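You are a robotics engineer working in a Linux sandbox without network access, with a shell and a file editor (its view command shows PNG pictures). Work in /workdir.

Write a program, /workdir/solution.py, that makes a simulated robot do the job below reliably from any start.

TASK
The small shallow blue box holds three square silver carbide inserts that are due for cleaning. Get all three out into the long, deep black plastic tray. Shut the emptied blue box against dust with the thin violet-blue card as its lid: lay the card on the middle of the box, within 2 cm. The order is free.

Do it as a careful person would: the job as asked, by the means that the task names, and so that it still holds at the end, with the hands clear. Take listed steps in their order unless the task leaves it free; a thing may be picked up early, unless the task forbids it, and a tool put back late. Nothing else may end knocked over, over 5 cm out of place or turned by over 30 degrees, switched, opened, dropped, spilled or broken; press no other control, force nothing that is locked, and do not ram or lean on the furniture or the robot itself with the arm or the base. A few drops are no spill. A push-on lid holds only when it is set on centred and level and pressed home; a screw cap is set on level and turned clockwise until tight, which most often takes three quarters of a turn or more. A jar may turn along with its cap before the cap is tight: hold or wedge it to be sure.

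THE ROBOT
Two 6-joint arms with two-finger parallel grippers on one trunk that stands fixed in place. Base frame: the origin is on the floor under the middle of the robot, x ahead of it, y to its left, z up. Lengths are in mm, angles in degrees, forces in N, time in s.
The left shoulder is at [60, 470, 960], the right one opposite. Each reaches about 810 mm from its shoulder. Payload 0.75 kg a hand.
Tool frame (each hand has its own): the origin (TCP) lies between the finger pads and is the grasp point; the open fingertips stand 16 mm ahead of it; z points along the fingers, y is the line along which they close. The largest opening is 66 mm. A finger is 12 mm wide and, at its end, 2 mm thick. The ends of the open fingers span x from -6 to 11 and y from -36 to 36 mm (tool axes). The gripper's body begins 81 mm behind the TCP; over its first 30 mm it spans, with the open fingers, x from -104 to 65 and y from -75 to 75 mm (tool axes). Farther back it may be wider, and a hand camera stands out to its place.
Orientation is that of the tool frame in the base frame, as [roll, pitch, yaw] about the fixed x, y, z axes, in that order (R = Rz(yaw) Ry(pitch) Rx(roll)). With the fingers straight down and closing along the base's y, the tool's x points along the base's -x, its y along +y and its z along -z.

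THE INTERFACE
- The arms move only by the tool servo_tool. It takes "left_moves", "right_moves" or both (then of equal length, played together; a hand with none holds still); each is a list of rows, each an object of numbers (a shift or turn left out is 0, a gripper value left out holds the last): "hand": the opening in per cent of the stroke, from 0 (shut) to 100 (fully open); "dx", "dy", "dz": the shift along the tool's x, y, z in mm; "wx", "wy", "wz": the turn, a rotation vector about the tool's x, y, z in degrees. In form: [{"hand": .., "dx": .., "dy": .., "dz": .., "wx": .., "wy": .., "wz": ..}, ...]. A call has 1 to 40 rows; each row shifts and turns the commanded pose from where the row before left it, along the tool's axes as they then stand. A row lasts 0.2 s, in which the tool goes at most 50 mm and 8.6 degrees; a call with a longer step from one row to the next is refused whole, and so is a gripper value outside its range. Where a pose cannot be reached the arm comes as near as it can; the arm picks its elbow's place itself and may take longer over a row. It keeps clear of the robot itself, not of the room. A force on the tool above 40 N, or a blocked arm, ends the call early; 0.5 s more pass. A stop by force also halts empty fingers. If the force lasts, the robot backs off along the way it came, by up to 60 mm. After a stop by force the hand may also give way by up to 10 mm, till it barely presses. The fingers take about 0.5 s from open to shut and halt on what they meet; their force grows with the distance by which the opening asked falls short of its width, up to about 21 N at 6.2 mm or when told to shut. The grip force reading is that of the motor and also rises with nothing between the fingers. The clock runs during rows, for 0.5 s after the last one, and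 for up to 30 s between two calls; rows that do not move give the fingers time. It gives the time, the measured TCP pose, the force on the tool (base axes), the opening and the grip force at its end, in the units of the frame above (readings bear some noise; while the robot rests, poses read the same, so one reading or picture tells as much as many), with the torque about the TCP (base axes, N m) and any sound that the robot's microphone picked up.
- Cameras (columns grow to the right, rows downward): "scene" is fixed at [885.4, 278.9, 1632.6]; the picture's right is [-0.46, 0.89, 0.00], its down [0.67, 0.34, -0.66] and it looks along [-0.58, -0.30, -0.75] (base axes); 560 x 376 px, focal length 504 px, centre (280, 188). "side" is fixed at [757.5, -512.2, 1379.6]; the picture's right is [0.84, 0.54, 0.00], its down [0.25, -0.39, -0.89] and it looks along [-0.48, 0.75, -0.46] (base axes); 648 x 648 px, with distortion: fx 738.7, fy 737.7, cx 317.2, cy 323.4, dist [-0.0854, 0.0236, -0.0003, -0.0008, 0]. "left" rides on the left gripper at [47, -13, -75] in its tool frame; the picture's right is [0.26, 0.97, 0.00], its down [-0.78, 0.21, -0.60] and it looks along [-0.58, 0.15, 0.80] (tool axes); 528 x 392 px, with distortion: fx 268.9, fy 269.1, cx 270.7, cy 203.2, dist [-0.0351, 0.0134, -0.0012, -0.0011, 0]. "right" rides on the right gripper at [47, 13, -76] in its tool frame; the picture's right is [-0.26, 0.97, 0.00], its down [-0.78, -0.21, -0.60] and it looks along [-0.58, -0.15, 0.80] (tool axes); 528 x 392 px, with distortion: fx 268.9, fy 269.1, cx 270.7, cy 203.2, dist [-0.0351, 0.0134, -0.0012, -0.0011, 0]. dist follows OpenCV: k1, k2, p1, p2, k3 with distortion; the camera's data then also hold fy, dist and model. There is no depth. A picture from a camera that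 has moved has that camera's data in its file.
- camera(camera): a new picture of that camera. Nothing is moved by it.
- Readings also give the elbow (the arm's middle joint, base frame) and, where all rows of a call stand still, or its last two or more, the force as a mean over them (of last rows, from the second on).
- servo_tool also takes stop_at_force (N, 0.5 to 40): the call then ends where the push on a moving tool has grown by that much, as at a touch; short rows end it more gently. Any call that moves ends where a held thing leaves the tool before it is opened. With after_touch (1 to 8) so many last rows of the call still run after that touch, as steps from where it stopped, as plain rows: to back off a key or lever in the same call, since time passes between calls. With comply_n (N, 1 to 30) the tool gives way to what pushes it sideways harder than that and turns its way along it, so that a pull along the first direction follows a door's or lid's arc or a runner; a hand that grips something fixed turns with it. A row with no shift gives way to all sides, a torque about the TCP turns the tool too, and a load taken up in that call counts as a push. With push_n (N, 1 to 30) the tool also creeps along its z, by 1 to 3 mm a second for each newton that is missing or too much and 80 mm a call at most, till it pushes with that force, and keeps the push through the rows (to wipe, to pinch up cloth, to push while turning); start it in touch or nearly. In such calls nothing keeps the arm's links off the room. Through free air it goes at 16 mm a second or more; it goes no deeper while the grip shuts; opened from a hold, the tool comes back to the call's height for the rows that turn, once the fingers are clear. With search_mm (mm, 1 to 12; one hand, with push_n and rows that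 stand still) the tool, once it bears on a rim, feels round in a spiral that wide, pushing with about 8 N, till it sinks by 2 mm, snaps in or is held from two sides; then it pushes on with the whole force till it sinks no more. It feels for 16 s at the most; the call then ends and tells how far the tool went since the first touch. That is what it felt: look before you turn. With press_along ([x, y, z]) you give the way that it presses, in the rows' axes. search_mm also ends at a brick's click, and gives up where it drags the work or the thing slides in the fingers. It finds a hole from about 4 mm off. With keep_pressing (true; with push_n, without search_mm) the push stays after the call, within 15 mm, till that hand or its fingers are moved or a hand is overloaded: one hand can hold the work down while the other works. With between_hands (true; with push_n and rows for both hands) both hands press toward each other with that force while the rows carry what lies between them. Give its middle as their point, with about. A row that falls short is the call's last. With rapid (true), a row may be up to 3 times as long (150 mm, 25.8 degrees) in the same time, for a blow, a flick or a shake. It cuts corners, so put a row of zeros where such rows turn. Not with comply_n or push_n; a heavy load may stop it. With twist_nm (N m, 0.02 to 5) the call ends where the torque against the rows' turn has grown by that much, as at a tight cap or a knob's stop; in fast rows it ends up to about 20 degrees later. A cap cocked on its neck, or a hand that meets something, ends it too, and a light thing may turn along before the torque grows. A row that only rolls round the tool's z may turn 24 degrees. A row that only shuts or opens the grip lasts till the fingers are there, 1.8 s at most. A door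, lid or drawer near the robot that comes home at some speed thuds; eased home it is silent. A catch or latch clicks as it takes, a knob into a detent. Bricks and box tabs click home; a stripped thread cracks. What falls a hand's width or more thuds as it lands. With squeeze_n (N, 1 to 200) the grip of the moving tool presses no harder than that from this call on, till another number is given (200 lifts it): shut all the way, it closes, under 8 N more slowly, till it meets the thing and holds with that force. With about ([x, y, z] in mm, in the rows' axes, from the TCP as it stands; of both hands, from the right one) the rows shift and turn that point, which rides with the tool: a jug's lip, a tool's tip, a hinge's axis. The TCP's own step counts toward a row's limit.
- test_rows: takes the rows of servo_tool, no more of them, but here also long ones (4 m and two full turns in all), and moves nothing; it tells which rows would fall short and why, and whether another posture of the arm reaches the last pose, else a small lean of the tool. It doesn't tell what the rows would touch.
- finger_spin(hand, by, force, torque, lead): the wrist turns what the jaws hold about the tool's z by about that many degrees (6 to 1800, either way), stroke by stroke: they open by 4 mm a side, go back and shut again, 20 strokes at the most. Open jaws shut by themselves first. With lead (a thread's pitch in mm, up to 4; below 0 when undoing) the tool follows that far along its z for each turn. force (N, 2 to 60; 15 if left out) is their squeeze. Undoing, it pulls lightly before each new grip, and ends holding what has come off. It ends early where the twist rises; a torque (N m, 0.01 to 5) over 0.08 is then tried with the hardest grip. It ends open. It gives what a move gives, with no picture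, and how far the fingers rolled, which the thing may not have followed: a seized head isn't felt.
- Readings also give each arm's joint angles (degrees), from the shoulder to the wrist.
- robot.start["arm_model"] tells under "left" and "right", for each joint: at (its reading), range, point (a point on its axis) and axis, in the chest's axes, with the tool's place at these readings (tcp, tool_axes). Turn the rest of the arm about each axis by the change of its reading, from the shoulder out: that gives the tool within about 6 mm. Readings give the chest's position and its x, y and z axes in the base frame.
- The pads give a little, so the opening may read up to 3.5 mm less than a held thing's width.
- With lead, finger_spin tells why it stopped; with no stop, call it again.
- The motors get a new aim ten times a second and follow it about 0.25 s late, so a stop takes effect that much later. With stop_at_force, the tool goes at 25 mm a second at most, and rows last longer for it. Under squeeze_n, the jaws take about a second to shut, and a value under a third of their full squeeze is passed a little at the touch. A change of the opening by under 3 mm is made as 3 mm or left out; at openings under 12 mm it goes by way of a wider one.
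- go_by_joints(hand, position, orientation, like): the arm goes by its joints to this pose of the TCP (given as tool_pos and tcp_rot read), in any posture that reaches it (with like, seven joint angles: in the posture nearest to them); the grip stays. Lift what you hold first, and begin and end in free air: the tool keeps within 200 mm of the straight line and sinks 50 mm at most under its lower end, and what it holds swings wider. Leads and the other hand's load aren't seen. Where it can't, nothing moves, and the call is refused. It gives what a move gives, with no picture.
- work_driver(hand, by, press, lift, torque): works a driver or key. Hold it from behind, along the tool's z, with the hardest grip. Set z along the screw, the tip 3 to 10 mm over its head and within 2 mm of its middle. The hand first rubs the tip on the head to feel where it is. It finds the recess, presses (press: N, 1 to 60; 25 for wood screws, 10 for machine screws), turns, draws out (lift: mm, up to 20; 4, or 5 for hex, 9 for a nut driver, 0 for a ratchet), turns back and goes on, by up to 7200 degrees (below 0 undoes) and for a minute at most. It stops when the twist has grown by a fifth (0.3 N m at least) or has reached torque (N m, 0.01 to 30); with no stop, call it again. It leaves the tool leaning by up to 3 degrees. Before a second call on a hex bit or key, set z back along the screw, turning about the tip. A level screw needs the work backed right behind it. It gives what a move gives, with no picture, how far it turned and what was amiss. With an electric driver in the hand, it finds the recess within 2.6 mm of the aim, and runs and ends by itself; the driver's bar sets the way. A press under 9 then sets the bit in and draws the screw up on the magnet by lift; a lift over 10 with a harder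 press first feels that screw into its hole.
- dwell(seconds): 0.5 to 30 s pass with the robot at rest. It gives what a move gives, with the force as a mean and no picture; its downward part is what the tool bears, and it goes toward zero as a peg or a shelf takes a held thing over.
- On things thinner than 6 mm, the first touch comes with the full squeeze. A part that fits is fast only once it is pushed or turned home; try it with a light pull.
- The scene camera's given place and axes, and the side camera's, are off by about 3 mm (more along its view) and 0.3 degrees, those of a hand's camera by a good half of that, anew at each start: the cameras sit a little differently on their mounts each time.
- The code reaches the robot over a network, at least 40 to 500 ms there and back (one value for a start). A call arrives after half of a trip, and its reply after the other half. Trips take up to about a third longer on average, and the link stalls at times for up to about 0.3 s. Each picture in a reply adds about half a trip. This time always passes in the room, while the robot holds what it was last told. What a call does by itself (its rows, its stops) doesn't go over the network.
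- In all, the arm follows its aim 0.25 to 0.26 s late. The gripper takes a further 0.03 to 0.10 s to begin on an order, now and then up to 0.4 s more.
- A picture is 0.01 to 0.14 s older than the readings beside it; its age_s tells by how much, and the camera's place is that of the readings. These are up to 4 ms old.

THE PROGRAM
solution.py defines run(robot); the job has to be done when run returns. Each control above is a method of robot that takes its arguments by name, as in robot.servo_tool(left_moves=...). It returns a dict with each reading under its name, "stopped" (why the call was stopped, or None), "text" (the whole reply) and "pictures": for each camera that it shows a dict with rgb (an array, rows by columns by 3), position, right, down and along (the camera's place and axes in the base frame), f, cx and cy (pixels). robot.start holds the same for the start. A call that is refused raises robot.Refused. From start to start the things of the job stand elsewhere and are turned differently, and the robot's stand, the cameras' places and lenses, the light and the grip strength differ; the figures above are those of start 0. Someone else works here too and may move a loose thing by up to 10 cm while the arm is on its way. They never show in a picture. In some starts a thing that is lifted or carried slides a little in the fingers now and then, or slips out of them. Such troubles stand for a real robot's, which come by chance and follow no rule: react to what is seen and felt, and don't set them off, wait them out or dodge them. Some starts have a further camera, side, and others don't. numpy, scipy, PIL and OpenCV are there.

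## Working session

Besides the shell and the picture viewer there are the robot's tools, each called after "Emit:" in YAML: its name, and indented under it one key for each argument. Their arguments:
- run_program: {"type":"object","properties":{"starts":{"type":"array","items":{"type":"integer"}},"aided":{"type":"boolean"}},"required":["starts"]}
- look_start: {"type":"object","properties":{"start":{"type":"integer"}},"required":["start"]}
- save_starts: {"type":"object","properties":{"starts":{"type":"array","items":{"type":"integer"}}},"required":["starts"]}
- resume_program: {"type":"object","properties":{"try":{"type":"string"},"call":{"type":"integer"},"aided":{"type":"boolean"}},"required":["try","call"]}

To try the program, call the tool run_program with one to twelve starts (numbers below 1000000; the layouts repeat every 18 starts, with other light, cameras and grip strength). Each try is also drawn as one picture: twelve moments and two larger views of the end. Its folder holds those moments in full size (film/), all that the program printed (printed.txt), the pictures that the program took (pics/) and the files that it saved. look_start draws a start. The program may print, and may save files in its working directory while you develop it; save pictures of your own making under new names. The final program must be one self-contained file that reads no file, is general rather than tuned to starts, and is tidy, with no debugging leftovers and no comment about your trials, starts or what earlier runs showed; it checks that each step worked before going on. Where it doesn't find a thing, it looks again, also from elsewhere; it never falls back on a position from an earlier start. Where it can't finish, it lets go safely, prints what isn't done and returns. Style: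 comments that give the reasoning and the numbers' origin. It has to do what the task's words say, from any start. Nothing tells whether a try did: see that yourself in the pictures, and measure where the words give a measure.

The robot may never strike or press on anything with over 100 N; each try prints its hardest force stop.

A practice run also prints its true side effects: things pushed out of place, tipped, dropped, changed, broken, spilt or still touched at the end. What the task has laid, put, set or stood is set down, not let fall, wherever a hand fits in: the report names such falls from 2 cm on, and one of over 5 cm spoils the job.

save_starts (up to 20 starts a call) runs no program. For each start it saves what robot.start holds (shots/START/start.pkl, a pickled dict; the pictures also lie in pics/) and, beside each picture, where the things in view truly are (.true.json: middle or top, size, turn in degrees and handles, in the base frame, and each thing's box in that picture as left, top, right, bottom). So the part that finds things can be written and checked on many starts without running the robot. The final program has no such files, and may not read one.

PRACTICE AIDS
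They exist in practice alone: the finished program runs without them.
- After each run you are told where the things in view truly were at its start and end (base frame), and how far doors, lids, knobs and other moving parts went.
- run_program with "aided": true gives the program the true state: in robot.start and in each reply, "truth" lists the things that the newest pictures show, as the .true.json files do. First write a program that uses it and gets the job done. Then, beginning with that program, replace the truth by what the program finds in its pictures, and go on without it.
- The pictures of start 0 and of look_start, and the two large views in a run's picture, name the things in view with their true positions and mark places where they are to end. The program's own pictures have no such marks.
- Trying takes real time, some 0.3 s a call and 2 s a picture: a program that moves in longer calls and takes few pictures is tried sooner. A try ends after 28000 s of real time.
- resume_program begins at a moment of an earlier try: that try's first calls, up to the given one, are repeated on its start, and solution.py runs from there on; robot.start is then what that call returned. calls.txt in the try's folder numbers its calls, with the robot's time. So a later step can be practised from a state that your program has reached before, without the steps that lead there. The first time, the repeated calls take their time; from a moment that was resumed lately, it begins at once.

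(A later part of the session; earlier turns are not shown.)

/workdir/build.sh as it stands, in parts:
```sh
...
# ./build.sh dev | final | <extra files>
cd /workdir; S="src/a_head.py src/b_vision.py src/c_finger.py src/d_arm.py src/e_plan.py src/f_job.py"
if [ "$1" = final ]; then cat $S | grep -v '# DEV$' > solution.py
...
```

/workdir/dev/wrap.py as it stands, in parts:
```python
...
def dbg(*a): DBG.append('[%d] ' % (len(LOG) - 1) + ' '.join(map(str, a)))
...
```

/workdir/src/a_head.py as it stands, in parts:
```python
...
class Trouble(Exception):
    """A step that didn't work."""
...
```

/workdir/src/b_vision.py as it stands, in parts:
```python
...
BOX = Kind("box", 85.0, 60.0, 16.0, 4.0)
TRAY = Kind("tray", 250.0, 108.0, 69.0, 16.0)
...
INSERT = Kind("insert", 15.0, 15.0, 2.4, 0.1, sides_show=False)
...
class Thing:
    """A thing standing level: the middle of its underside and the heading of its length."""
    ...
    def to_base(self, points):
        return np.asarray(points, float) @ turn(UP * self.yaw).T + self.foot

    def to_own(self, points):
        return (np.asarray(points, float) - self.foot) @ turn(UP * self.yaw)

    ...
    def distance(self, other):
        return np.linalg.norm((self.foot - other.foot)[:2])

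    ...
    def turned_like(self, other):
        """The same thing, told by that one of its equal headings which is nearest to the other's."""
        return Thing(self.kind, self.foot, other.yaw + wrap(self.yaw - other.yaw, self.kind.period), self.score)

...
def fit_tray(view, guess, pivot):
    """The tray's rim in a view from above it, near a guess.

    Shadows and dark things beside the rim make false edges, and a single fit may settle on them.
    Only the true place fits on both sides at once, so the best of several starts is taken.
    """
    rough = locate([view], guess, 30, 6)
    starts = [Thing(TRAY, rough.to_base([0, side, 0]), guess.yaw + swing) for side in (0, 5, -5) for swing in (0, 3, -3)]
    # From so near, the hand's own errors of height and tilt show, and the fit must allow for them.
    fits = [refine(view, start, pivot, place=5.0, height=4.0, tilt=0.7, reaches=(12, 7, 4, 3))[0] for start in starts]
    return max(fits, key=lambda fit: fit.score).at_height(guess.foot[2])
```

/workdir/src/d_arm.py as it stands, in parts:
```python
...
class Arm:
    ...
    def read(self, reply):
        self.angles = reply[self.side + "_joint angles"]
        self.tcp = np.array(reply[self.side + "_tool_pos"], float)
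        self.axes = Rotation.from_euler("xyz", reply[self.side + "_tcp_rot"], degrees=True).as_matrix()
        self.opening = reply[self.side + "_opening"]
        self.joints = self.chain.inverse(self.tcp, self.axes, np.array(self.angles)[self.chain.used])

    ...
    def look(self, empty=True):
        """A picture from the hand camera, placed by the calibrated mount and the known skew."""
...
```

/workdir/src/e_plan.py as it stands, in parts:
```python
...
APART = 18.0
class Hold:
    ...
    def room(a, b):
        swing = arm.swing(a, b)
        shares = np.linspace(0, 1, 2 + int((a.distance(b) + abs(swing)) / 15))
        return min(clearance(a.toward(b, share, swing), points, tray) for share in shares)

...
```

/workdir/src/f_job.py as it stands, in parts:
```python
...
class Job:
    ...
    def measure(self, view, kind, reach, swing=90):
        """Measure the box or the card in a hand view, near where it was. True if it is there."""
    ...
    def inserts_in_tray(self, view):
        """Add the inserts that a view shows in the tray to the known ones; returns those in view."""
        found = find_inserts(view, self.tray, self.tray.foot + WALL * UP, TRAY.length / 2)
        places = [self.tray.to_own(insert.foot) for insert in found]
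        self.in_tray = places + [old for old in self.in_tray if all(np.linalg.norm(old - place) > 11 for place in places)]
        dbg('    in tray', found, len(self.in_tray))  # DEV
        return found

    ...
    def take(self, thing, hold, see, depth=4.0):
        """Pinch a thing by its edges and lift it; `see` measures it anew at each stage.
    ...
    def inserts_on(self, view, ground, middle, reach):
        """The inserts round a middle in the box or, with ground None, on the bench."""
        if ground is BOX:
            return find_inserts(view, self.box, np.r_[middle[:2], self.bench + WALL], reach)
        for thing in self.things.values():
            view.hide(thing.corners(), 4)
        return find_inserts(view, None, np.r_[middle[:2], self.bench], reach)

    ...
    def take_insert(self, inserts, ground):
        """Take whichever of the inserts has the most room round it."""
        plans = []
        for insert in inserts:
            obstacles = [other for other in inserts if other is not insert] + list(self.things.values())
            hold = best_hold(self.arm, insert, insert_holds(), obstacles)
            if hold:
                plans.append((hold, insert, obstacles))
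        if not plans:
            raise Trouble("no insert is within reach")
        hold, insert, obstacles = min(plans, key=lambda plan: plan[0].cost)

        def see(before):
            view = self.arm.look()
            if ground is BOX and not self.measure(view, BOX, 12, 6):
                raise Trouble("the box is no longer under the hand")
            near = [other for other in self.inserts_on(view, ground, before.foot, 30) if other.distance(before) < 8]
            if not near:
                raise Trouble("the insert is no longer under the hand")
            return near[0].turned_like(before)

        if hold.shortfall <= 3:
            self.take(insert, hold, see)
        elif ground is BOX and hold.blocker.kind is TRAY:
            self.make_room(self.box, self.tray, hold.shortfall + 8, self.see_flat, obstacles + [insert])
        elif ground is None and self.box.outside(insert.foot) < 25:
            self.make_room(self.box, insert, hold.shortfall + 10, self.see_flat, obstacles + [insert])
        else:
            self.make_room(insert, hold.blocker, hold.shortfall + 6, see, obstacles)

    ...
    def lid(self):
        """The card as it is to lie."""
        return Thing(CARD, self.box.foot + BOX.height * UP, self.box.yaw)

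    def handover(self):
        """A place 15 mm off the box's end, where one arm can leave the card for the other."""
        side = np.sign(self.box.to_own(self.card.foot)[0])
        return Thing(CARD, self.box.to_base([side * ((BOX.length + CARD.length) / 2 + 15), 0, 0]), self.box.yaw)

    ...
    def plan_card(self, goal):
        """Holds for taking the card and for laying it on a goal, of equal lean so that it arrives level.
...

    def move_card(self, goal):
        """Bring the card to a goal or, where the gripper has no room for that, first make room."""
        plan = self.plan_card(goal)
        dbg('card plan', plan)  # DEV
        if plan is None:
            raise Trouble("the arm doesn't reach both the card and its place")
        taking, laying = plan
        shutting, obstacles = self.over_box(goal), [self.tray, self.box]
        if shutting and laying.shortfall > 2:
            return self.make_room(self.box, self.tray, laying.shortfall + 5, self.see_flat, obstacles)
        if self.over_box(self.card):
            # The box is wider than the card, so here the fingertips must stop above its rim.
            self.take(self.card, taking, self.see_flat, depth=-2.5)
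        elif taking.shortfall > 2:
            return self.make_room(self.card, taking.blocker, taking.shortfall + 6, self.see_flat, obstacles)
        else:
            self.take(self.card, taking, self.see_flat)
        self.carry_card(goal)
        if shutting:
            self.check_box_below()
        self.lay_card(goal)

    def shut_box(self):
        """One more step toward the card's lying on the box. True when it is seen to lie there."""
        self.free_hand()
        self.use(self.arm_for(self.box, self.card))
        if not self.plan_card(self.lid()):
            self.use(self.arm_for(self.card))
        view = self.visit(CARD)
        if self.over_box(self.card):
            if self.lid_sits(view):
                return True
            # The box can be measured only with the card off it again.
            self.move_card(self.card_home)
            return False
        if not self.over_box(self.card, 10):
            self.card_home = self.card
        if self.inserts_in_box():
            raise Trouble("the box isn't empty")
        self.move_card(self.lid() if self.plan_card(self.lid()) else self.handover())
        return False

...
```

View /tmp/m.png

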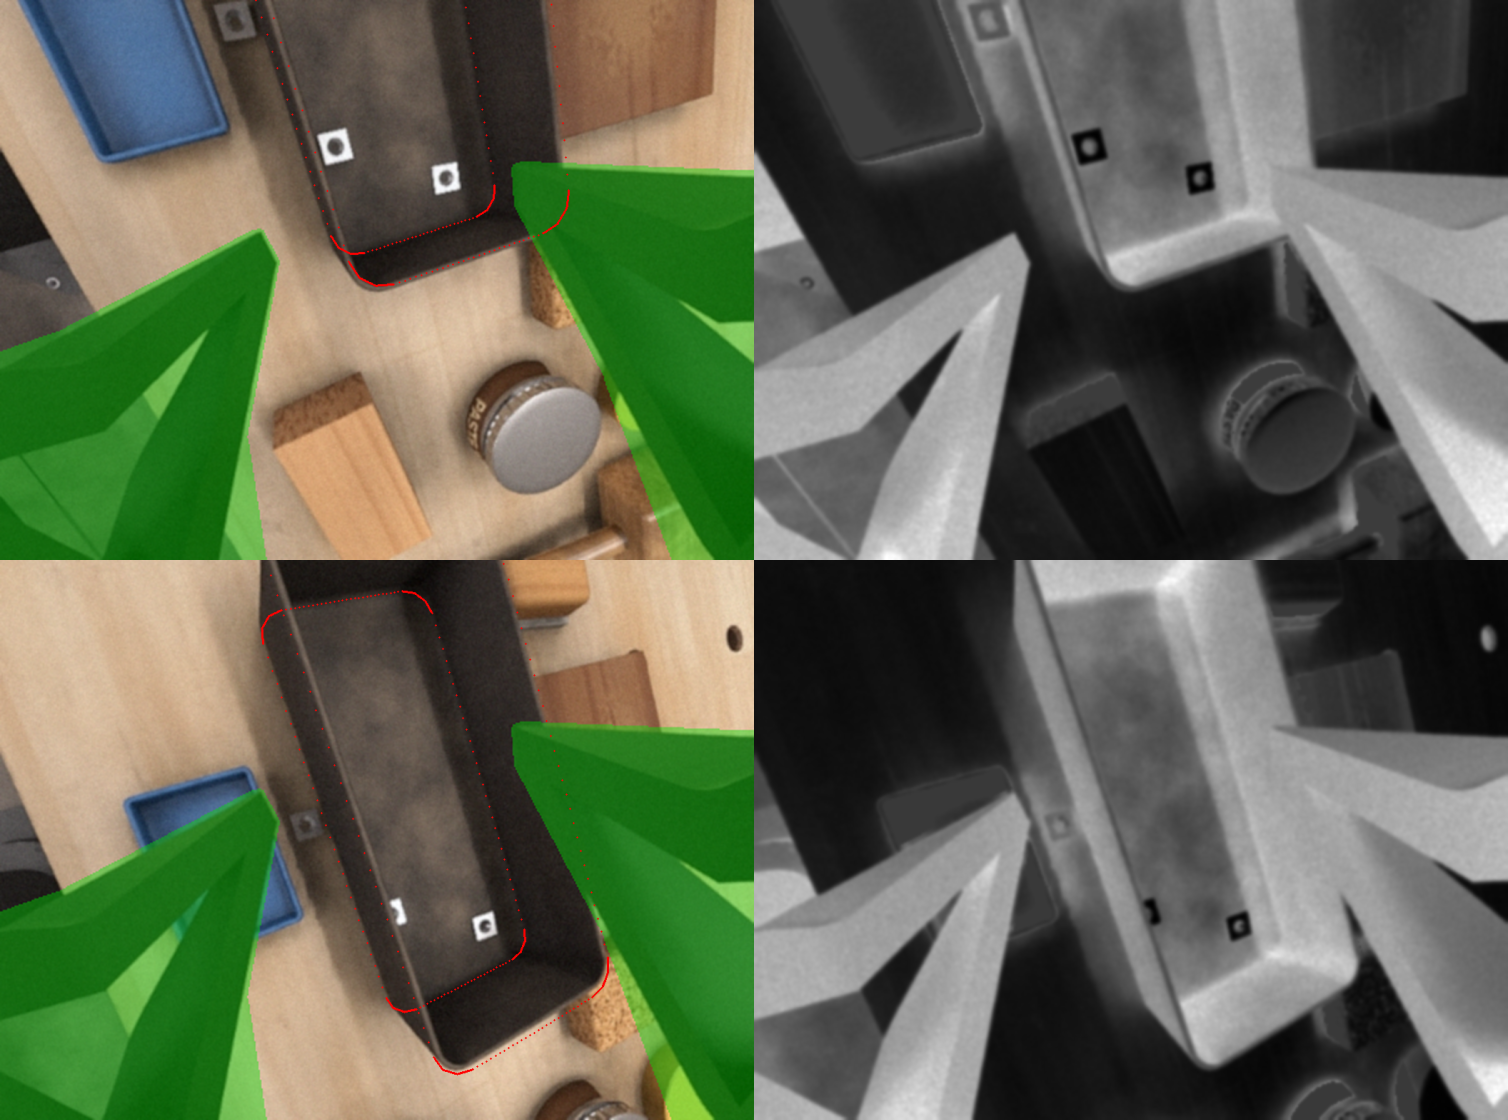

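```bash
cd /workdir && python3 - <<'E'
p='src/b_vision.py'; s=open(p).read()
s=s.replace('''    Only the true place fits on both sides at once, so the best of several starts is taken.
''','''    Only the true place fits on both sides at once, so the best of several starts is taken; of
    nearly equal ones, the nearest to the guess.
''')
s=s.replace("return max(fits, key=lambda fit: fit.score).at_height","return max(fits, key=lambda fit: fit.score - 0.008 * fit.distance(guess)).at_height")
open(p,'w').write(s)

p='src/f_job.py'; s=open(p).read()
old=s[s.index("        places = [self.tray.to_own(insert.foot) for insert in found]"):s.index("        dbg('    in tray'")]
new='''        places, unmatched = [self.tray.to_own(insert.foot) for insert in found], self.in_tray
        for place in places:
            # From one view to the next a place may differ by over 10 mm; none must be counted twice.
            unmatched = sorted(unmatched, key=lambda old: np.linalg.norm(old - place))
            if unmatched and np.linalg.norm(unmatched[0] - place) < APART + 4:
                unmatched.pop(0)
        self.in_tray = places + unmatched
'''
s=s.replace(old,new)
old=s[s.index("        def see(before):"):s.index("        elif ground is BOX and hold.blocker.kind is TRAY:")]
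new='''        def see(before):
            view, place = self.arm.look(), self.box.to_own(before.foot)
            box_shows = self.measure(view, BOX, 12, 6)
            if ground is BOX and not box_shows:
                raise Trouble("the box is no longer under the hand")
            expected = Thing(INSERT, self.box.to_base(place), before.yaw)
            for other in self.inserts_on(view, ground, expected.foot, 30):
                if other.distance(expected) < 8:
                    return other.turned_like(expected)
            # On the bench, the box's wall or the hand's shadow may hide it: then the box tells its place.
            if ground is None and box_shows:
                return expected
            raise Trouble("the insert is no longer under the hand")

        if hold.shortfall <= (3 if ground is BOX else 1.5):
            self.take(insert, hold, see)
'''
s=s.replace(old,new)
s=s.replace("side = np.sign(self.box.to_own(self.card.foot)[0])","side = np.sign(self.box.to_own(self.card_home.foot)[0])")
old=s[s.index("    def move_card(self, goal):"):s.index("        shutting, obstacles = ")]
new='''    def move_card(self, goal):
        """Bring the card to a goal or, where the gripper has no room for that, first make room."""
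        if not self.plan_card(goal):
            goal = self.handover()
        plan = self.plan_card(goal)
        dbg('card plan', plan)  # DEV
        if plan is None:
            raise Trouble("the arm doesn't reach both the card and its place")
        taking, laying = plan
'''
s=s.replace(old,new)
s=s.replace('''            # The box is wider than the card, so here the fingertips must stop above its rim.
''','''            self.card_home = goal
            # The box is wider than the card, so here the fingertips must stop above its rim.
''')
s=s.replace("self.move_card(self.lid() if self.plan_card(self.lid()) else self.handover())","self.move_card(self.lid())")
open(p,'w').write(s)
E
sed -n '/def move_card/,/# -- the whole/p' src/f_job.py; awk -F'[][]' '$2>=395 && $2<=452' runs/012_start7/dbg.txt | grep -v -E 'scale|lower|tray  *tray| 0\.0$|cand'| cut -c1-200
```

```text
    def move_card(self, goal):
        """Bring the card to a goal or, where the gripper has no room for that, first make room."""
        if not self.plan_card(goal):
            goal = self.handover()
        plan = self.plan_card(goal)
        dbg('card plan', plan)  # DEV
        if plan is None:
            raise Trouble("the arm doesn't reach both the card and its place")
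        taking, laying = plan
        shutting, obstacles = self.over_box(goal), [self.tray, self.box]
        if shutting and laying.shortfall > 2:
            return self.make_room(self.box, self.tray, laying.shortfall + 5, self.see_flat, obstacles)
        if self.over_box(self.card):
            self.card_home = goal
            # The box is wider than the card, so here the fingertips must stop above its rim.
            self.take(self.card, taking, self.see_flat, depth=-2.5)
        elif taking.shortfall > 2:
            return self.make_room(self.card, taking.blocker, taking.shortfall + 6, self.see_flat, obstacles)
        else:
            self.take(self.card, taking, self.see_flat)
        self.carry_card(goal)
        if shutting:
            self.check_box_below()
        self.lay_card(goal)

    def shut_box(self):
        """One more step toward the card's lying on the box. True when it is seen to lie there."""
        self.free_hand()
        self.use(self.arm_for(self.box, self.card))
        if not self.plan_card(self.lid()):
            self.use(self.arm_for(self.card))
        view = self.visit(CARD)
        if self.over_box(self.card):
            if self.lid_sits(view):
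                return True
            # The box can be measured only with the card off it again.
            self.move_card(self.card_home)
            return False
        if not self.over_box(self.card, 10):
            self.card_home = self.card
        if self.inserts_in_box():
            raise Trouble("the box isn't empty")
        self.move_card(self.lid())
        return False

    # -- the whole
[395] Trying again: the insert is no longer under the hand
[399]     fit card at (366.4, 156.5, 879.4), turned -87.8 0.86/1.00 [ 2.9 -2.7  0. ]
[401]     fit box at (330.6, -67.3, 881.1), turned -88.0 0.90/1.00 [ 2.6 -2.8  0. ]
[404]     in tray [insert at (468.1, -112.3, 885.1), turned 1.4] 1
[406]     fit box at (331.0, -67.6, 881.0), turned -88.0 0.95/1.00 [ 2.4 -3.   0. ]
[406] card plan (hold(op 64 turn 0 lean 20 roll 0 shift [2. 0.] up 0 cost 1.4 short 0.0 None), hold(op 61 turn 0 lean 20 roll 0 shift [2. 0.] up 0 cost 1.3 short 0.0 None))
[406] take card at (366.4, 156.5, 879.4), turned -87.8 hold(op 64 turn 0 lean 20 roll 0 shift [2. 0.] up 0 cost 1.4 short 0.0 None)
[410]     fit card at (371.7, 155.9, 883.4), turned -86.6 0.90/1.00 [ 2.7 -2.5  0. ]
[410]   hover 30 err [-4.5  0.5 28.1]
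[413]     fit card at (371.5, 155.8, 883.3), turned -86.5 0.94/1.00 [ 2.8 -2.2 -0. ]
[413]   hover 30 err [-1.   0.6 28.7]
[418]     fit card at (371.8, 156.3, 883.5), turned -86.3 0.93/1.00 [ 2.7 -2.  -0. ]
[418]   hover 7 err [-1.2 -0.9  6.4]
[422]     fit card at (372.0, 156.3, 883.6), turned -86.3 0.94/1.00 [ 2.7 -2.  -0. ]
[422]   down: off [ 0.5  0.9 -1.6] tilt [0.  0.5 0. ]
[423]   grip 53.3
[424] route [array([351.4,  57.8, 912. ]), array([331.1, -69.6, 912. ])] hold(op 61 turn 0 lean 20 roll 0 shift [2. 0.] up 0 cost 1.4 short 0.0 None)
[426]    STOPPED 426 stopped in row 10 (left hand): the held thing left the tool; the commanded pose is now the measured one
[427] Trying again: a move didn't finish: stopped in row 10 (left hand): the held thing left the tool; the commanded pose is now the measured one
[434]     at box card at (322.6, -39.2, 897.5), turned -92.9 0.29/0.95 [1.6 0.  0. ]
[436]     at box card at (320.8, -36.4, 899.8), turned -92.6 0.92/0.93 [ 4.1 -1.4  0. ]
[436] lid card at (320.8, -36.4, 899.8), turned -92.6 box at (319.0, -67.6, 881.0), turned -92.5 0.13
[436] card plan (hold(op 64 turn 0 lean 10 roll 0 shift [1. 0.] up 0 cost 0.6 short 0.0 None), hold(op 61 turn 0 lean 10 roll 0 shift [1. 0.] up 0 cost 0.5 short 0.0 None))
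[436] take card at (320.8, -36.4, 899.8), turned -92.6 hold(op 64 turn 0 lean 10 roll 0 shift [1. 0.] up 0 cost 0.6 short 0.0 None)
[439]     at box card at (322.7, -38.0, 899.9), turned -92.4 0.92/0.91 [ 1.2 -1.9  0. ]
[439]   hover 30 err [-1.6  1.4 28.2]
[442]     at box card at (323.5, -38.0, 899.8), turned -92.2 0.90/0.91 [ 0.8 -1.6  0. ]
[442]   hover 7 err [-0.9  0.5  6.2]
[444]     at box card at (323.5, -38.2, 899.6), turned -92.2 0.91/0.94 [ 0.6 -1.6  0. ]
[444]   down: off [-0.9  0.8 -2.2] tilt [0.7 0.4 0. ]
[445]   grip 59.4
[445] Trying again: the card isn't in the fingers
[451]     at box card at (326.2, -42.3, 895.8), turned -99.2 0.83/0.79 [-0.7  0.9  0. ]
[451] lid card at (326.2, -42.3, 895.8), turned -99.2 box at (321.0, -71.6, 881.0), turned -98.5 0.07
[451] card plan None
[451] Trying again: the arm doesn't reach both the card and its place
```

```bash
cd /workdir && ls && cat build.sh && wc -l src/* && cat dev/inject.py && cat dev/wrap.py && cat dev/show.sh
```

```text
__pycache__
build.sh
dev
pics
runs
shots
solution.py
src
start0
summ.py
#!/bin/bash
# ./build.sh dev | final | <extra files>
cd /workdir; S="src/a_head.py src/b_vision.py src/c_finger.py src/d_arm.py src/e_plan.py src/f_job.py"
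if [ "$1" = final ]; then cat $S | grep -v '# DEV$' > solution.py
elif [ "$1" = dev ]; then cat $S dev/wrap.py > solution.py
else cat $S "$@" dev/wrap.py > solution.py; fi
python3 -m py_compile solution.py; date
   51 src/a_head.py
  377 src/b_vision.py
   81 src/c_finger.py
  315 src/d_arm.py
  121 src/e_plan.py
  610 src/f_job.py
 1555 total


# ---- practice only: let held inserts fall at random points of the way
class Inject:
    def __init__(self, robot):
        self._r = robot; self.start = robot.start; self.Refused = robot.Refused
        self.rng = np.random.default_rng(int(abs(robot.start['left_tool_pos'][0]) * 10 + robot.start['pictures']['scene']['rgb'].mean() * 1000) + SEED)
        self.left = None; self.count = 0
    def __getattr__(self, name):
        return getattr(self._r, name)
    def servo_tool(self, **k):
        key = 'left_moves' if 'left_moves' in k else 'right_moves'; rows = k[key]
        if self.left is not None and 'hand' in rows[0]: self.left = None
        if self.left is not None:
            for i, row in enumerate(rows):
                self.left -= np.linalg.norm([row.get(a, 0) for a in ('dx', 'dy', 'dz')])
                if self.left < 0:
                    rows = [dict(r) for r in rows] + [{'dx': 0.0} for _ in range(max(0, i + 6 - len(rows)))]
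                    rows[i]['hand'] = 45.0; rows[i + 3]['hand'] = 0.0
                    k[key] = rows; self.left = None; self.count += 1; dbg('INJECT')
                    break
        r = self._r.servo_tool(**k)
        if k.get('squeeze_n') == SQUEEZE[INSERT] and self.count < 4 and self.rng.random() < 0.8:
            self.left = self.rng.uniform(50, 200)
        return r
SEED = 0
_job = run
def run(robot):
    _job(Inject(robot))


# ---- development wrapper
import pickle, traceback
np.set_printoptions(suppress=True, linewidth=200, precision=1)
LOG = []
class Spy:
    def __init__(self, robot):
        self._r = robot; self.start = robot.start; self.Refused = robot.Refused; LOG.append(('start', None, robot.start))
    def __getattr__(self, name):
        f = getattr(self._r, name)
        def call(**k):
            r = f(**k)
            LOG.append(('servo', (k.get('left_moves') or k.get('right_moves'), k), r) if name == 'servo_tool' else (name, k.get('camera'), r))
            if r.get('stopped'): dbg('   STOPPED', len(LOG) - 1, r['stopped'])
            snd = [l for l in r['text'].split('\n') if 'sound' in l or 'heard' in l]
            if snd: print('   SOUND', len(LOG) - 1, snd)
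            return r
        return call
import builtins
DBG = []
def dbg(*a): DBG.append('[%d] ' % (len(LOG) - 1) + ' '.join(map(str, a)))
def print(*a):
    dbg(*a); builtins.print('[%d]' % (len(LOG) - 1), ' '.join(map(str, a))[:110])
_run = run
def run(robot):
    try:
        _run(Spy(robot))
    finally:
        open('dbg.txt', 'w').write('\n'.join(DBG) + '\n')
        pickle.dump(LOG, open('log.pkl', 'wb'))
#!/bin/bash
# brief view of a run's print-out
for d in "$@"; do echo "=== $d"; f=$d/dbg.txt; [ -f $f ] || f=$d/printed.txt; grep -v -E 'cand |lower z|  fit |hover|scale|lid err|in hand' $f | cut -c1-170; done
```

```bash
cd /workdir && cat src/a_head.py src/b_vision.py
```

```text
"""Move three carbide inserts from the blue box into the black tray, then shut the box with the card.

Units are mm, degrees, N and s; places are in the base frame unless a comment says otherwise.
"""
from functools import cache
from itertools import pairwise, product

import cv2
import numpy as np
from scipy.spatial.transform import Rotation

UP = np.array([0.0, 0.0, 1.0])


class Trouble(Exception):
    """A step that didn't work."""


# ---------------------------------------------------------------- geometry

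def turn(vector):
    """Rotation matrix of a rotation vector in degrees."""
    return cv2.Rodrigues(np.radians(np.array(vector, float)))[0]


def turn_of(matrix):
    """Rotation vector, in degrees, of a rotation matrix."""
    return Rotation.from_matrix(matrix).as_rotvec(degrees=True)


def unit(vector):
    return vector / max(np.linalg.norm(vector), 1e-9)


def heading(yaw):
    """Level unit vector at this angle from the base's x."""
    return np.array([np.cos(np.radians(yaw)), np.sin(np.radians(yaw)), 0.0])


def wrap(angle, period):
    """The angle brought into +-period/2."""
    return (angle + period / 2) % period - period / 2


def rounded_outline(length, width, radius, z):
    """Points round a rectangle with rounded corners, its length along x."""
    points = []
    for start, sx, sy in ((0, 1, 1), (90, -1, 1), (180, -1, -1), (270, 1, -1)):
        corner = np.array([sx * (length / 2 - radius), sy * (width / 2 - radius), z])
        points += [corner + radius * heading(start + a) for a in (0, 30, 60, 90)]
    return np.array(points)


# ---------------------------------------------------------------- the things

class Kind:
    """Outer measures of a thing, and the convex hull that gives its outline in a picture."""

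    def __init__(self, name, length, width, height, corner, sides_show=True):
        self.name, self.length, self.width, self.height, self.corner = name, length, width, height, corner
        top = rounded_outline(length, width, corner, height)
        self.hull = np.vstack([top - sides_show * height * UP, top])
        self.rim = np.linspace(top, np.roll(top, 1, axis=0), 12).reshape(-1, 3)
        self.period = 90 if length == width else 180


# Measures of the things, with corner radii read off close-up pictures.
BOX = Kind("box", 85.0, 60.0, 16.0, 4.0)
TRAY = Kind("tray", 250.0, 108.0, 69.0, 16.0)
CARD = Kind("card", 96.0, 54.0, 4.0, 0.5)
INSERT = Kind("insert", 15.0, 15.0, 2.4, 0.1, sides_show=False)
WALL = 4.0          # the floors of box and tray are this thick, and their walls no thicker
ROUGH = 20.0        # a fixed camera and a hand's may differ by this much on a thing's place


class Thing:
    """A thing standing level: the middle of its underside and the heading of its length."""

    def __init__(self, kind, foot, yaw, score=0.0):
        self.kind, self.foot, self.yaw, self.score = kind, np.array(foot, float), float(yaw), score

    def to_base(self, points):
        return np.asarray(points, float) @ turn(UP * self.yaw).T + self.foot

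    def to_own(self, points):
        return (np.asarray(points, float) - self.foot) @ turn(UP * self.yaw)

    def corners(self):
        return self.to_base(self.kind.hull)

    def outside(self, points):
        """Level distance from the thing's outline; below 0 within it."""
        k = self.kind
        beyond = np.abs(self.to_own(points)[..., :2]) - [k.length / 2 - k.corner, k.width / 2 - k.corner]
        return np.linalg.norm(np.maximum(beyond, 0), axis=-1) + np.minimum(beyond.max(-1), 0) - k.corner

    def distance(self, other):
        return np.linalg.norm((self.foot - other.foot)[:2])

    def agrees_with(self, other):
        return self.distance(other) < ROUGH and abs(wrap(self.yaw - other.yaw, self.kind.period)) < 7

    def shifted(self, by):
        return Thing(self.kind, self.foot + by, self.yaw, self.score)

    def at_height(self, z):
        return self.shifted(UP * (z - self.foot[2]))

    def turned_like(self, other):
        """The same thing, told by that one of its equal headings which is nearest to the other's."""
        return Thing(self.kind, self.foot, other.yaw + wrap(self.yaw - other.yaw, self.kind.period), self.score)

    def __repr__(self):
        return "%s at (%.1f, %.1f, %.1f), turned %.1f" % (self.kind.name, *self.foot, self.yaw)


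# ---------------------------------------------------------------- seeing

class View:
    """A picture with its camera. `hidden` marks the pixels where something known stands in the way."""

    def __init__(self, picture):
        self.rgb = np.ascontiguousarray(picture["rgb"], np.uint8)
        self.position = np.array(picture["position"], float)
        axes = np.column_stack([picture["right"], picture["down"], picture["along"]])
        self.axes = Rotation.from_matrix(axes).as_matrix()
        self.focal = np.array([picture["f"], picture.get("fy", picture["f"])], float)
        self.centre = np.array([picture["cx"], picture["cy"]], float)
        self.dist = np.array(picture.get("dist", np.zeros(5)), float)
        self.smooth = cv2.GaussianBlur(self.rgb.astype(np.float32), (0, 0), 0.7)
        self.hidden = np.zeros(self.rgb.shape[:2], np.uint8)

    def project(self, points):
        local = (np.asarray(points, float) - self.position) @ self.axes
        depth = np.maximum(local[..., 2], 1.0)
        x, y = local[..., 0] / depth, local[..., 1] / depth
        # The lens polynomial holds only within the picture, whose corners lie at r^2 = 1.7 at most.
        r2 = np.minimum(x * x + y * y, 2.0)
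        k1, k2, p1, p2, k3 = self.dist
        gain = 1 + r2 * (k1 + r2 * (k2 + r2 * k3))
        xy = np.clip(x * y, -1, 1)
        u = x * gain + 2 * p1 * xy + p2 * (r2 + 2 * np.minimum(x * x, r2))
        v = y * gain + 2 * p2 * xy + p1 * (r2 + 2 * np.minimum(y * y, r2))
        return np.stack([u, v], -1) * self.focal + self.centre

    def in_front(self, points):
        """Corners of the points' convex hull, cut off 10 mm ahead of the camera: nothing behind it has a pixel."""
        depth = (points - self.position) @ self.axes[:, 2] - 10
        ahead = depth > 0
        share = depth[ahead, None] / (depth[ahead, None] - depth[~ahead])
        cuts = points[ahead, None] + share[..., None] * (points[~ahead] - points[ahead, None])
        return np.vstack([points[ahead], cuts.reshape(-1, 3)])

    def hide(self, points, margin):
        """Mark the convex hull of these points, grown by a margin in pixels, as hidden."""
        pixels = self.project(self.in_front(points))
        if len(pixels):
            hull = cv2.convexHull(pixels.astype(np.int32))
            cv2.fillConvexPoly(self.hidden, hull, 1)
            cv2.polylines(self.hidden, [hull], True, 1, 2 * margin + 1)

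    def shows(self, pixels):
        """Which of an array (rows, columns, 2) of pixel places are in the picture and not hidden."""
        return sample((self.hidden == 0).astype(np.float32), pixels) > 0.99

    def evidence(self, kind):
        """For each pixel: 1 has the thing's colour, -1 has not, 0 may be something in front of it."""
        hue, saturation, value = cv2.split(cv2.cvtColor(self.smooth, cv2.COLOR_RGB2HSV))
        # Under the room's lights the box has a hue of 212 to 217 degrees and the card of 236 to 261.
        blue = (hue > 195) & (hue < 226) & (saturation > 0.27) & (value > 35)
        violet = (hue > 228) & (hue < 285) & (saturation > 0.13) & (value > 60)
        # The tray and the robot mostly have a quarter of the bench's brightness. The tray's floor, lit
        # by the bench, reaches 0.6 of it, as shadows do. Only dark wood has a saturation over 0.55.
        share = value / np.percentile(value, 98)
        dark = (share < 0.62) & ~blue & ~violet
        if kind is TRAY:
            votes = np.where(dark & (saturation * value < 0.5 * value + 3), np.clip((0.55 - share) / 0.15, 0, 1), -1.0)
        else:
            votes = np.where(dark, 0.0, -1.0)
            patches = cv2.morphologyEx((blue if kind is BOX else violet).astype(np.uint8), cv2.MORPH_OPEN, np.ones((3, 3)))
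            # Filling each patch's hull counts the inserts as part of the box.
            for contour in cv2.findContours(patches, cv2.RETR_EXTERNAL, cv2.CHAIN_APPROX_SIMPLE)[0]:
                cv2.fillConvexPoly(votes, cv2.convexHull(contour), 1.0)
        return (votes * (self.hidden == 0)).astype(np.float32)

    def contrast(self, kind, ground=None, log=False):
        """A grey picture in which a thing is bright against its ground: the box, the tray or (None) the bench.

        On the log scale, in per cent, a contrast is the same in the hand's shadow and at any exposure.
        """
        if kind is TRAY:
            # Brightness tells the rim from shadows on the bench, and colour from dark wood beside it.
            value = self.smooth.max(2)
            value = np.where(self.evidence(TRAY) >= 0, value, np.maximum(value, 0.6 * np.percentile(value, 98)))
            return cv2.GaussianBlur(-100 * np.log(value + 10), (0, 0), 0.7)
        if kind is CARD and ground is BOX:
            return 50 * cv2.GaussianBlur(self.evidence(CARD), (0, 0), 0.7)
        on_bench = kind is INSERT and ground is None
        red, _, blue = cv2.split(100 * np.log(self.smooth + 10) if log or on_bench else self.smooth)
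        if on_bench:
            # Silver has no colour, unlike the bench and the box that it may lie against.
            return -np.abs(blue - red)
        if ground is TRAY:
            return blue
        return red - blue / 2 if ground is BOX else blue - red


def sample(image, pixels):
    """Values of an image at an array (rows, columns, 2) of pixel places; 0 outside it."""
    return cv2.remap(image, np.clip(pixels, -9000, 9000).astype(np.float32), None, cv2.INTER_LINEAR)


def level_grid(middle, reach, step):
    """Points of a level square grid round a middle; x grows with the column and y with the row."""
    ticks = step * np.arange(-np.ceil(reach / step), np.ceil(reach / step) + 1)
    x, y = np.meshgrid(ticks, ticks)
    return np.stack([x, y, 0 * x], -1) + middle


def stencils(kind, yaw, step, band, hole=0.0):
    """Weights for the mean over a thing's footprint, and for the mean over a band round it."""
    grid = level_grid(np.zeros(3), np.hypot(kind.length, kind.width) / 2 + band, step)
    distance = Thing(kind, np.zeros(3), yaw).outside(grid)
    inner = np.clip(0.5 - distance / step, 0, 1)
    ring = np.clip(0.5 + (band - distance) / step, 0, 1) - inner
    inner *= np.linalg.norm(grid, axis=-1) >= hole
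    return inner / inner.sum(), ring / ring.sum()


def footprint_votes(views, kind, grid):
    """The pictures' evidence that each grid point lies under a thing.

    That is so only if both the point and the one at the thing's height fall within its outline, so
    the lesser vote of the two levels gives the footprint without any smear from perspective.
    """
    votes = 0
    for view in views:
        evidence = view.evidence(kind)
        votes += np.minimum(*(sample(evidence, view.project(grid + UP * h)) for h in (0, kind.height)))
    return np.clip(votes, -1, 1)


def locate(views, guess, reach, swing=90):
    """The best fit of a thing within `reach` and `swing` degrees of a guess; its score is the share seen."""
    kind = guess.kind
    step = kind.width / 30
    grid = level_grid(guess.foot, reach + 0.75 * kind.length, step)
    allowed = (np.abs(grid - guess.foot).max(-1) <= reach).astype(np.uint8)
    votes = footprint_votes(views, kind, grid)
    # The thing's colour may occur round it, but another colour can't on it: that counts the more.
    inside, around = np.minimum(votes, 2.5 * votes), np.maximum(votes, 0)
    # Where only a part shows, many places fit alike; a slight pull then keeps the guess.
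    pull = 0.03 * np.linalg.norm(grid - guess.foot, axis=-1) / reach

    def best_at(yaw):
        inner, ring = stencils(kind, yaw, step, 5 * step)
        scores = cv2.filter2D(inside, -1, inner) - cv2.filter2D(around, -1, ring) - pull
        _, score, _, (column, row) = cv2.minMaxLoc(scores, allowed)
        return Thing(kind, grid[row, column], yaw, score)

    best = lambda yaws: max(map(best_at, yaws), key=lambda thing: thing.score)
    rough = best(guess.yaw + np.arange(-90, 90, 10)).yaw if swing > 10 else guess.yaw
    return best(rough + np.linspace(-1, 1, 9) * min(swing, 6))


def contradicted(view, thing):
    """The share of a thing's visible footprint, its border left out, where another colour shows."""
    grid = level_grid(thing.foot, 0.6 * thing.kind.length, thing.kind.width / 30)
    votes = footprint_votes([view], thing.kind, grid)[thing.outside(grid) < -0.06 * thing.kind.width]
    return (votes < -0.5).sum() / max((np.abs(votes) > 0.5).sum(), 1)


def find_edges(image, pixels, normals, reach):
    """From each pixel, the steepest fall of the image along its normal: its place and its height."""
    offsets = np.arange(-reach, reach + 0.01, 0.25)
    line = pixels[:, None] + normals[:, None] * offsets[None, :, None]
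    fall = sample(image, line - normals[:, None]) - sample(image, line + normals[:, None])
    peak = fall.max(1)
    # The centroid of the peak's upper part places the edge to about a tenth of a pixel.
    weight = np.maximum(fall - 0.6 * peak[:, None], 0) * (np.abs(offsets - offsets[fall.argmax(1), None]) < 2)
    shift = (weight * offsets).sum(1) / np.maximum(weight.sum(1), 1e-6)
    return pixels + normals * shift[:, None], peak


def fit_edges(project, start, spread, guess, edges, normals):
    """Parameters that bring projected points onto their edges, held to `start` within `spread`."""
    x = guess.copy()
    misfit = lambda values: ((project(values) - edges) * normals).sum(1)
    for _ in range(5):
        error = misfit(x)
        slope = np.column_stack([(misfit(x + d) - error) / 0.01 for d in 0.01 * np.eye(len(x))])
        # Cauchy weights drop false edges. Neighbouring points share their errors, so each is
        # trusted to a pixel only.
        weight = 1 / (1 + (error / max(0.4, 1.5 * np.median(np.abs(error)))) ** 2)
        normal = slope.T @ (slope * weight[:, None]) + np.diag(spread ** -2.0)
        x -= np.linalg.solve(normal, slope.T @ (weight * error) + (x - start) / spread ** 2)
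    return x, np.abs(misfit(x))


def edge_normals(view, points, ahead):
    """Normals in the picture of edges that run from each point toward the one ahead of it."""
    along = view.project(ahead) - view.project(points)
    return along[:, ::-1] * [1, -1] / np.maximum(np.linalg.norm(along, axis=1, keepdims=True), 1e-9)


def outline_points(view, corners):
    """Points about 3 px apart along the outline of a convex body, with outward normals in the picture."""
    corners = view.in_front(corners)
    pixels = view.project(corners)
    ring = cv2.convexHull(pixels.astype(np.float32), returnPoints=False).ravel() if len(pixels) else []
    points, ahead = [np.zeros((0, 3))], [np.zeros((0, 3))]
    for a, b in zip(ring, np.roll(ring, -1)):
        length = np.linalg.norm(pixels[b] - pixels[a])
        if length > 8:
            shares = np.linspace(0, 1, min(int(length / 3), 150) + 2)[1:-1, None]
            points.append(corners[a] + shares * (corners[b] - corners[a]))
            ahead.append(points[-1] + 0.001 * (corners[b] - corners[a]))
    return np.vstack(points), edge_normals(view, np.vstack(points), np.vstack(ahead))


# A fit is believed when this share of the visible outline lies on edges.
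GOOD_FIT = 0.6


def refine(view, thing, pivot, place=30.0, height=0.01, tilt=0.01, reaches=(10, 6, 3, 2), ground=None):
    """Fit a thing's outline to its edges in one picture, held to the guess within the given spreads.

    The thing stands level, so any tilt that the fit needs is an error in the hand's read
    orientation. Returns the thing, whose score is the share of its visible outline that was found,
    and the turn about the pivot that puts the view right.
    """
    image = view.contrast(thing.kind, ground)
    start = np.r_[thing.foot, thing.yaw, 0, 0]
    spread = np.array([place, place, height, place / 2, tilt, tilt])

    def as_seen(x, own):
        return (Thing(thing.kind, x[:3], x[3]).to_base(own) - pivot) @ turn([x[4], x[5], 0]) + pivot

    x = start.copy()
    for reach in reaches:
        points, normals = outline_points(view, as_seen(x, thing.kind.hull))
        if len(points) < 12:
            break
        own = Thing(thing.kind, x[:3], x[3]).to_own((points - pivot) @ turn([x[4], x[5], 0]).T + pivot)
        edges, fall = find_edges(image, view.project(points), normals, reach)
        visible = view.shows(edges[:, None] + normals[:, None] * [[-3], [3]]).all(1)
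        use = visible & (fall > 8)
        if use.sum() < 12:
            break
        x, error = fit_edges(lambda v: view.project(as_seen(v, own[use])), start, spread, x, edges[use], normals[use])
    else:
        # Inserts show whole; of the larger things a part will do.
        least = 0.8 if thing.kind is INSERT else 0.1 if thing.kind is TRAY else 0.35
        share = (error < reaches[-1] / 2).sum() / max(visible.sum(), least * len(points))
        return Thing(thing.kind, x[:3], x[3], share), turn([x[4], x[5], 0])
    return Thing(thing.kind, thing.foot, thing.yaw), np.eye(3)


def fit_insert(view, guess, ground):
    """An insert's place from the edges of its upper face; the guess, with no score, where these don't fit.

    Its sides are bevelled, so upside down it shows a face of 13 mm. The fit takes that for a greater
    distance, and is then brought back along the line of sight.
    """
    fitted, _ = refine(view, guess, view.position, height=40.0, reaches=(5, 3, 2), ground=ground)
    eye = view.position - INSERT.height * UP
    scale = (guess.foot[2] - eye[2]) / (fitted.foot[2] - eye[2])
    insert = Thing(INSERT, eye + scale * (fitted.foot - eye), fitted.yaw, fitted.score)
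    dbg('        scale %.2f' % scale)  # DEV
    if fitted.score > GOOD_FIT and 0.75 < scale < 1.15 and insert.distance(guess) < 4:
        return insert
    return Thing(INSERT, guess.foot, guess.yaw)


# An insert stands out by about 70 % in the box or the tray and 25 % on the bench; over a third of that must show.
LEAST_CONTRAST = {BOX: 25, TRAY: 25, None: 9}


def find_inserts(view, ground, middle, reach):
    """The inserts within reach of a middle, on the floor of the box or the tray or (ground None) on the bench."""
    kind = ground and ground.kind
    step = 0.75
    grid = level_grid(middle, reach + INSERT.length, step)
    pixels = view.project(grid + UP * INSERT.height)
    seen = view.shows(pixels)
    if ground:
        seen &= ground.outside(grid) < -WALL / 2
    allowed = seen & (np.abs(grid - middle).max(-1) <= reach)
    if not allowed.any():
        return []
    image = sample(view.contrast(INSERT, kind, log=True), pixels)
    blank = np.median(image[seen])
    image[~seen] = blank
    # The stencils leave out the countersunk hole, 9 mm across, through which the ground shows.
    weights = {yaw: np.subtract(*stencils(INSERT, yaw, step, 2.0, 4.5)) for yaw in range(0, 90, 10)}

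    def best_at(yaw):
        _, score, _, (column, row) = cv2.minMaxLoc(cv2.filter2D(image, -1, weights[yaw]), allowed.astype(np.uint8))
        return Thing(INSERT, grid[row, column], yaw, score)

    found = []
    for _ in range(12):
        best = max(map(best_at, weights), key=lambda thing: thing.score)
        if best.score < LEAST_CONTRAST[kind]:
            break
        # Inserts may touch: blanking this one lets its neighbour stand out.
        image[best.outside(grid) < 0.5] = blank
        allowed &= best.outside(grid) > 4
        insert = fit_insert(view, best, kind)
        dbg('      cand', best, round(best.score), '->', insert.foot, round(insert.yaw), round(insert.score, 2))  # DEV
        # Whatever isn't blue in the box is an insert, even if it lies aslant and its outline doesn't fit.
        if insert.score > GOOD_FIT or kind is BOX:
            found.append(insert)
    return found


def fit_tray(view, guess, pivot):
    """The tray's rim in a view from above it, near a guess.

    Shadows and dark things beside the rim make false edges, and a single fit may settle on them.
    Only the true place fits on both sides at once, so the best of several starts is taken; of
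    nearly equal ones, the nearest to the guess.
    """
    rough = locate([view], guess, 30, 6)
    starts = [Thing(TRAY, rough.to_base([0, side, 0]), guess.yaw + swing) for side in (0, 5, -5) for swing in (0, 3, -3)]
    # From so near, the hand's own errors of height and tilt show, and the fit must allow for them.
    fits = [refine(view, start, pivot, place=5.0, height=4.0, tilt=0.7, reaches=(12, 7, 4, 3))[0] for start in starts]
    return max(fits, key=lambda fit: fit.score - 0.008 * fit.distance(guess)).at_height(guess.foot[2])
```

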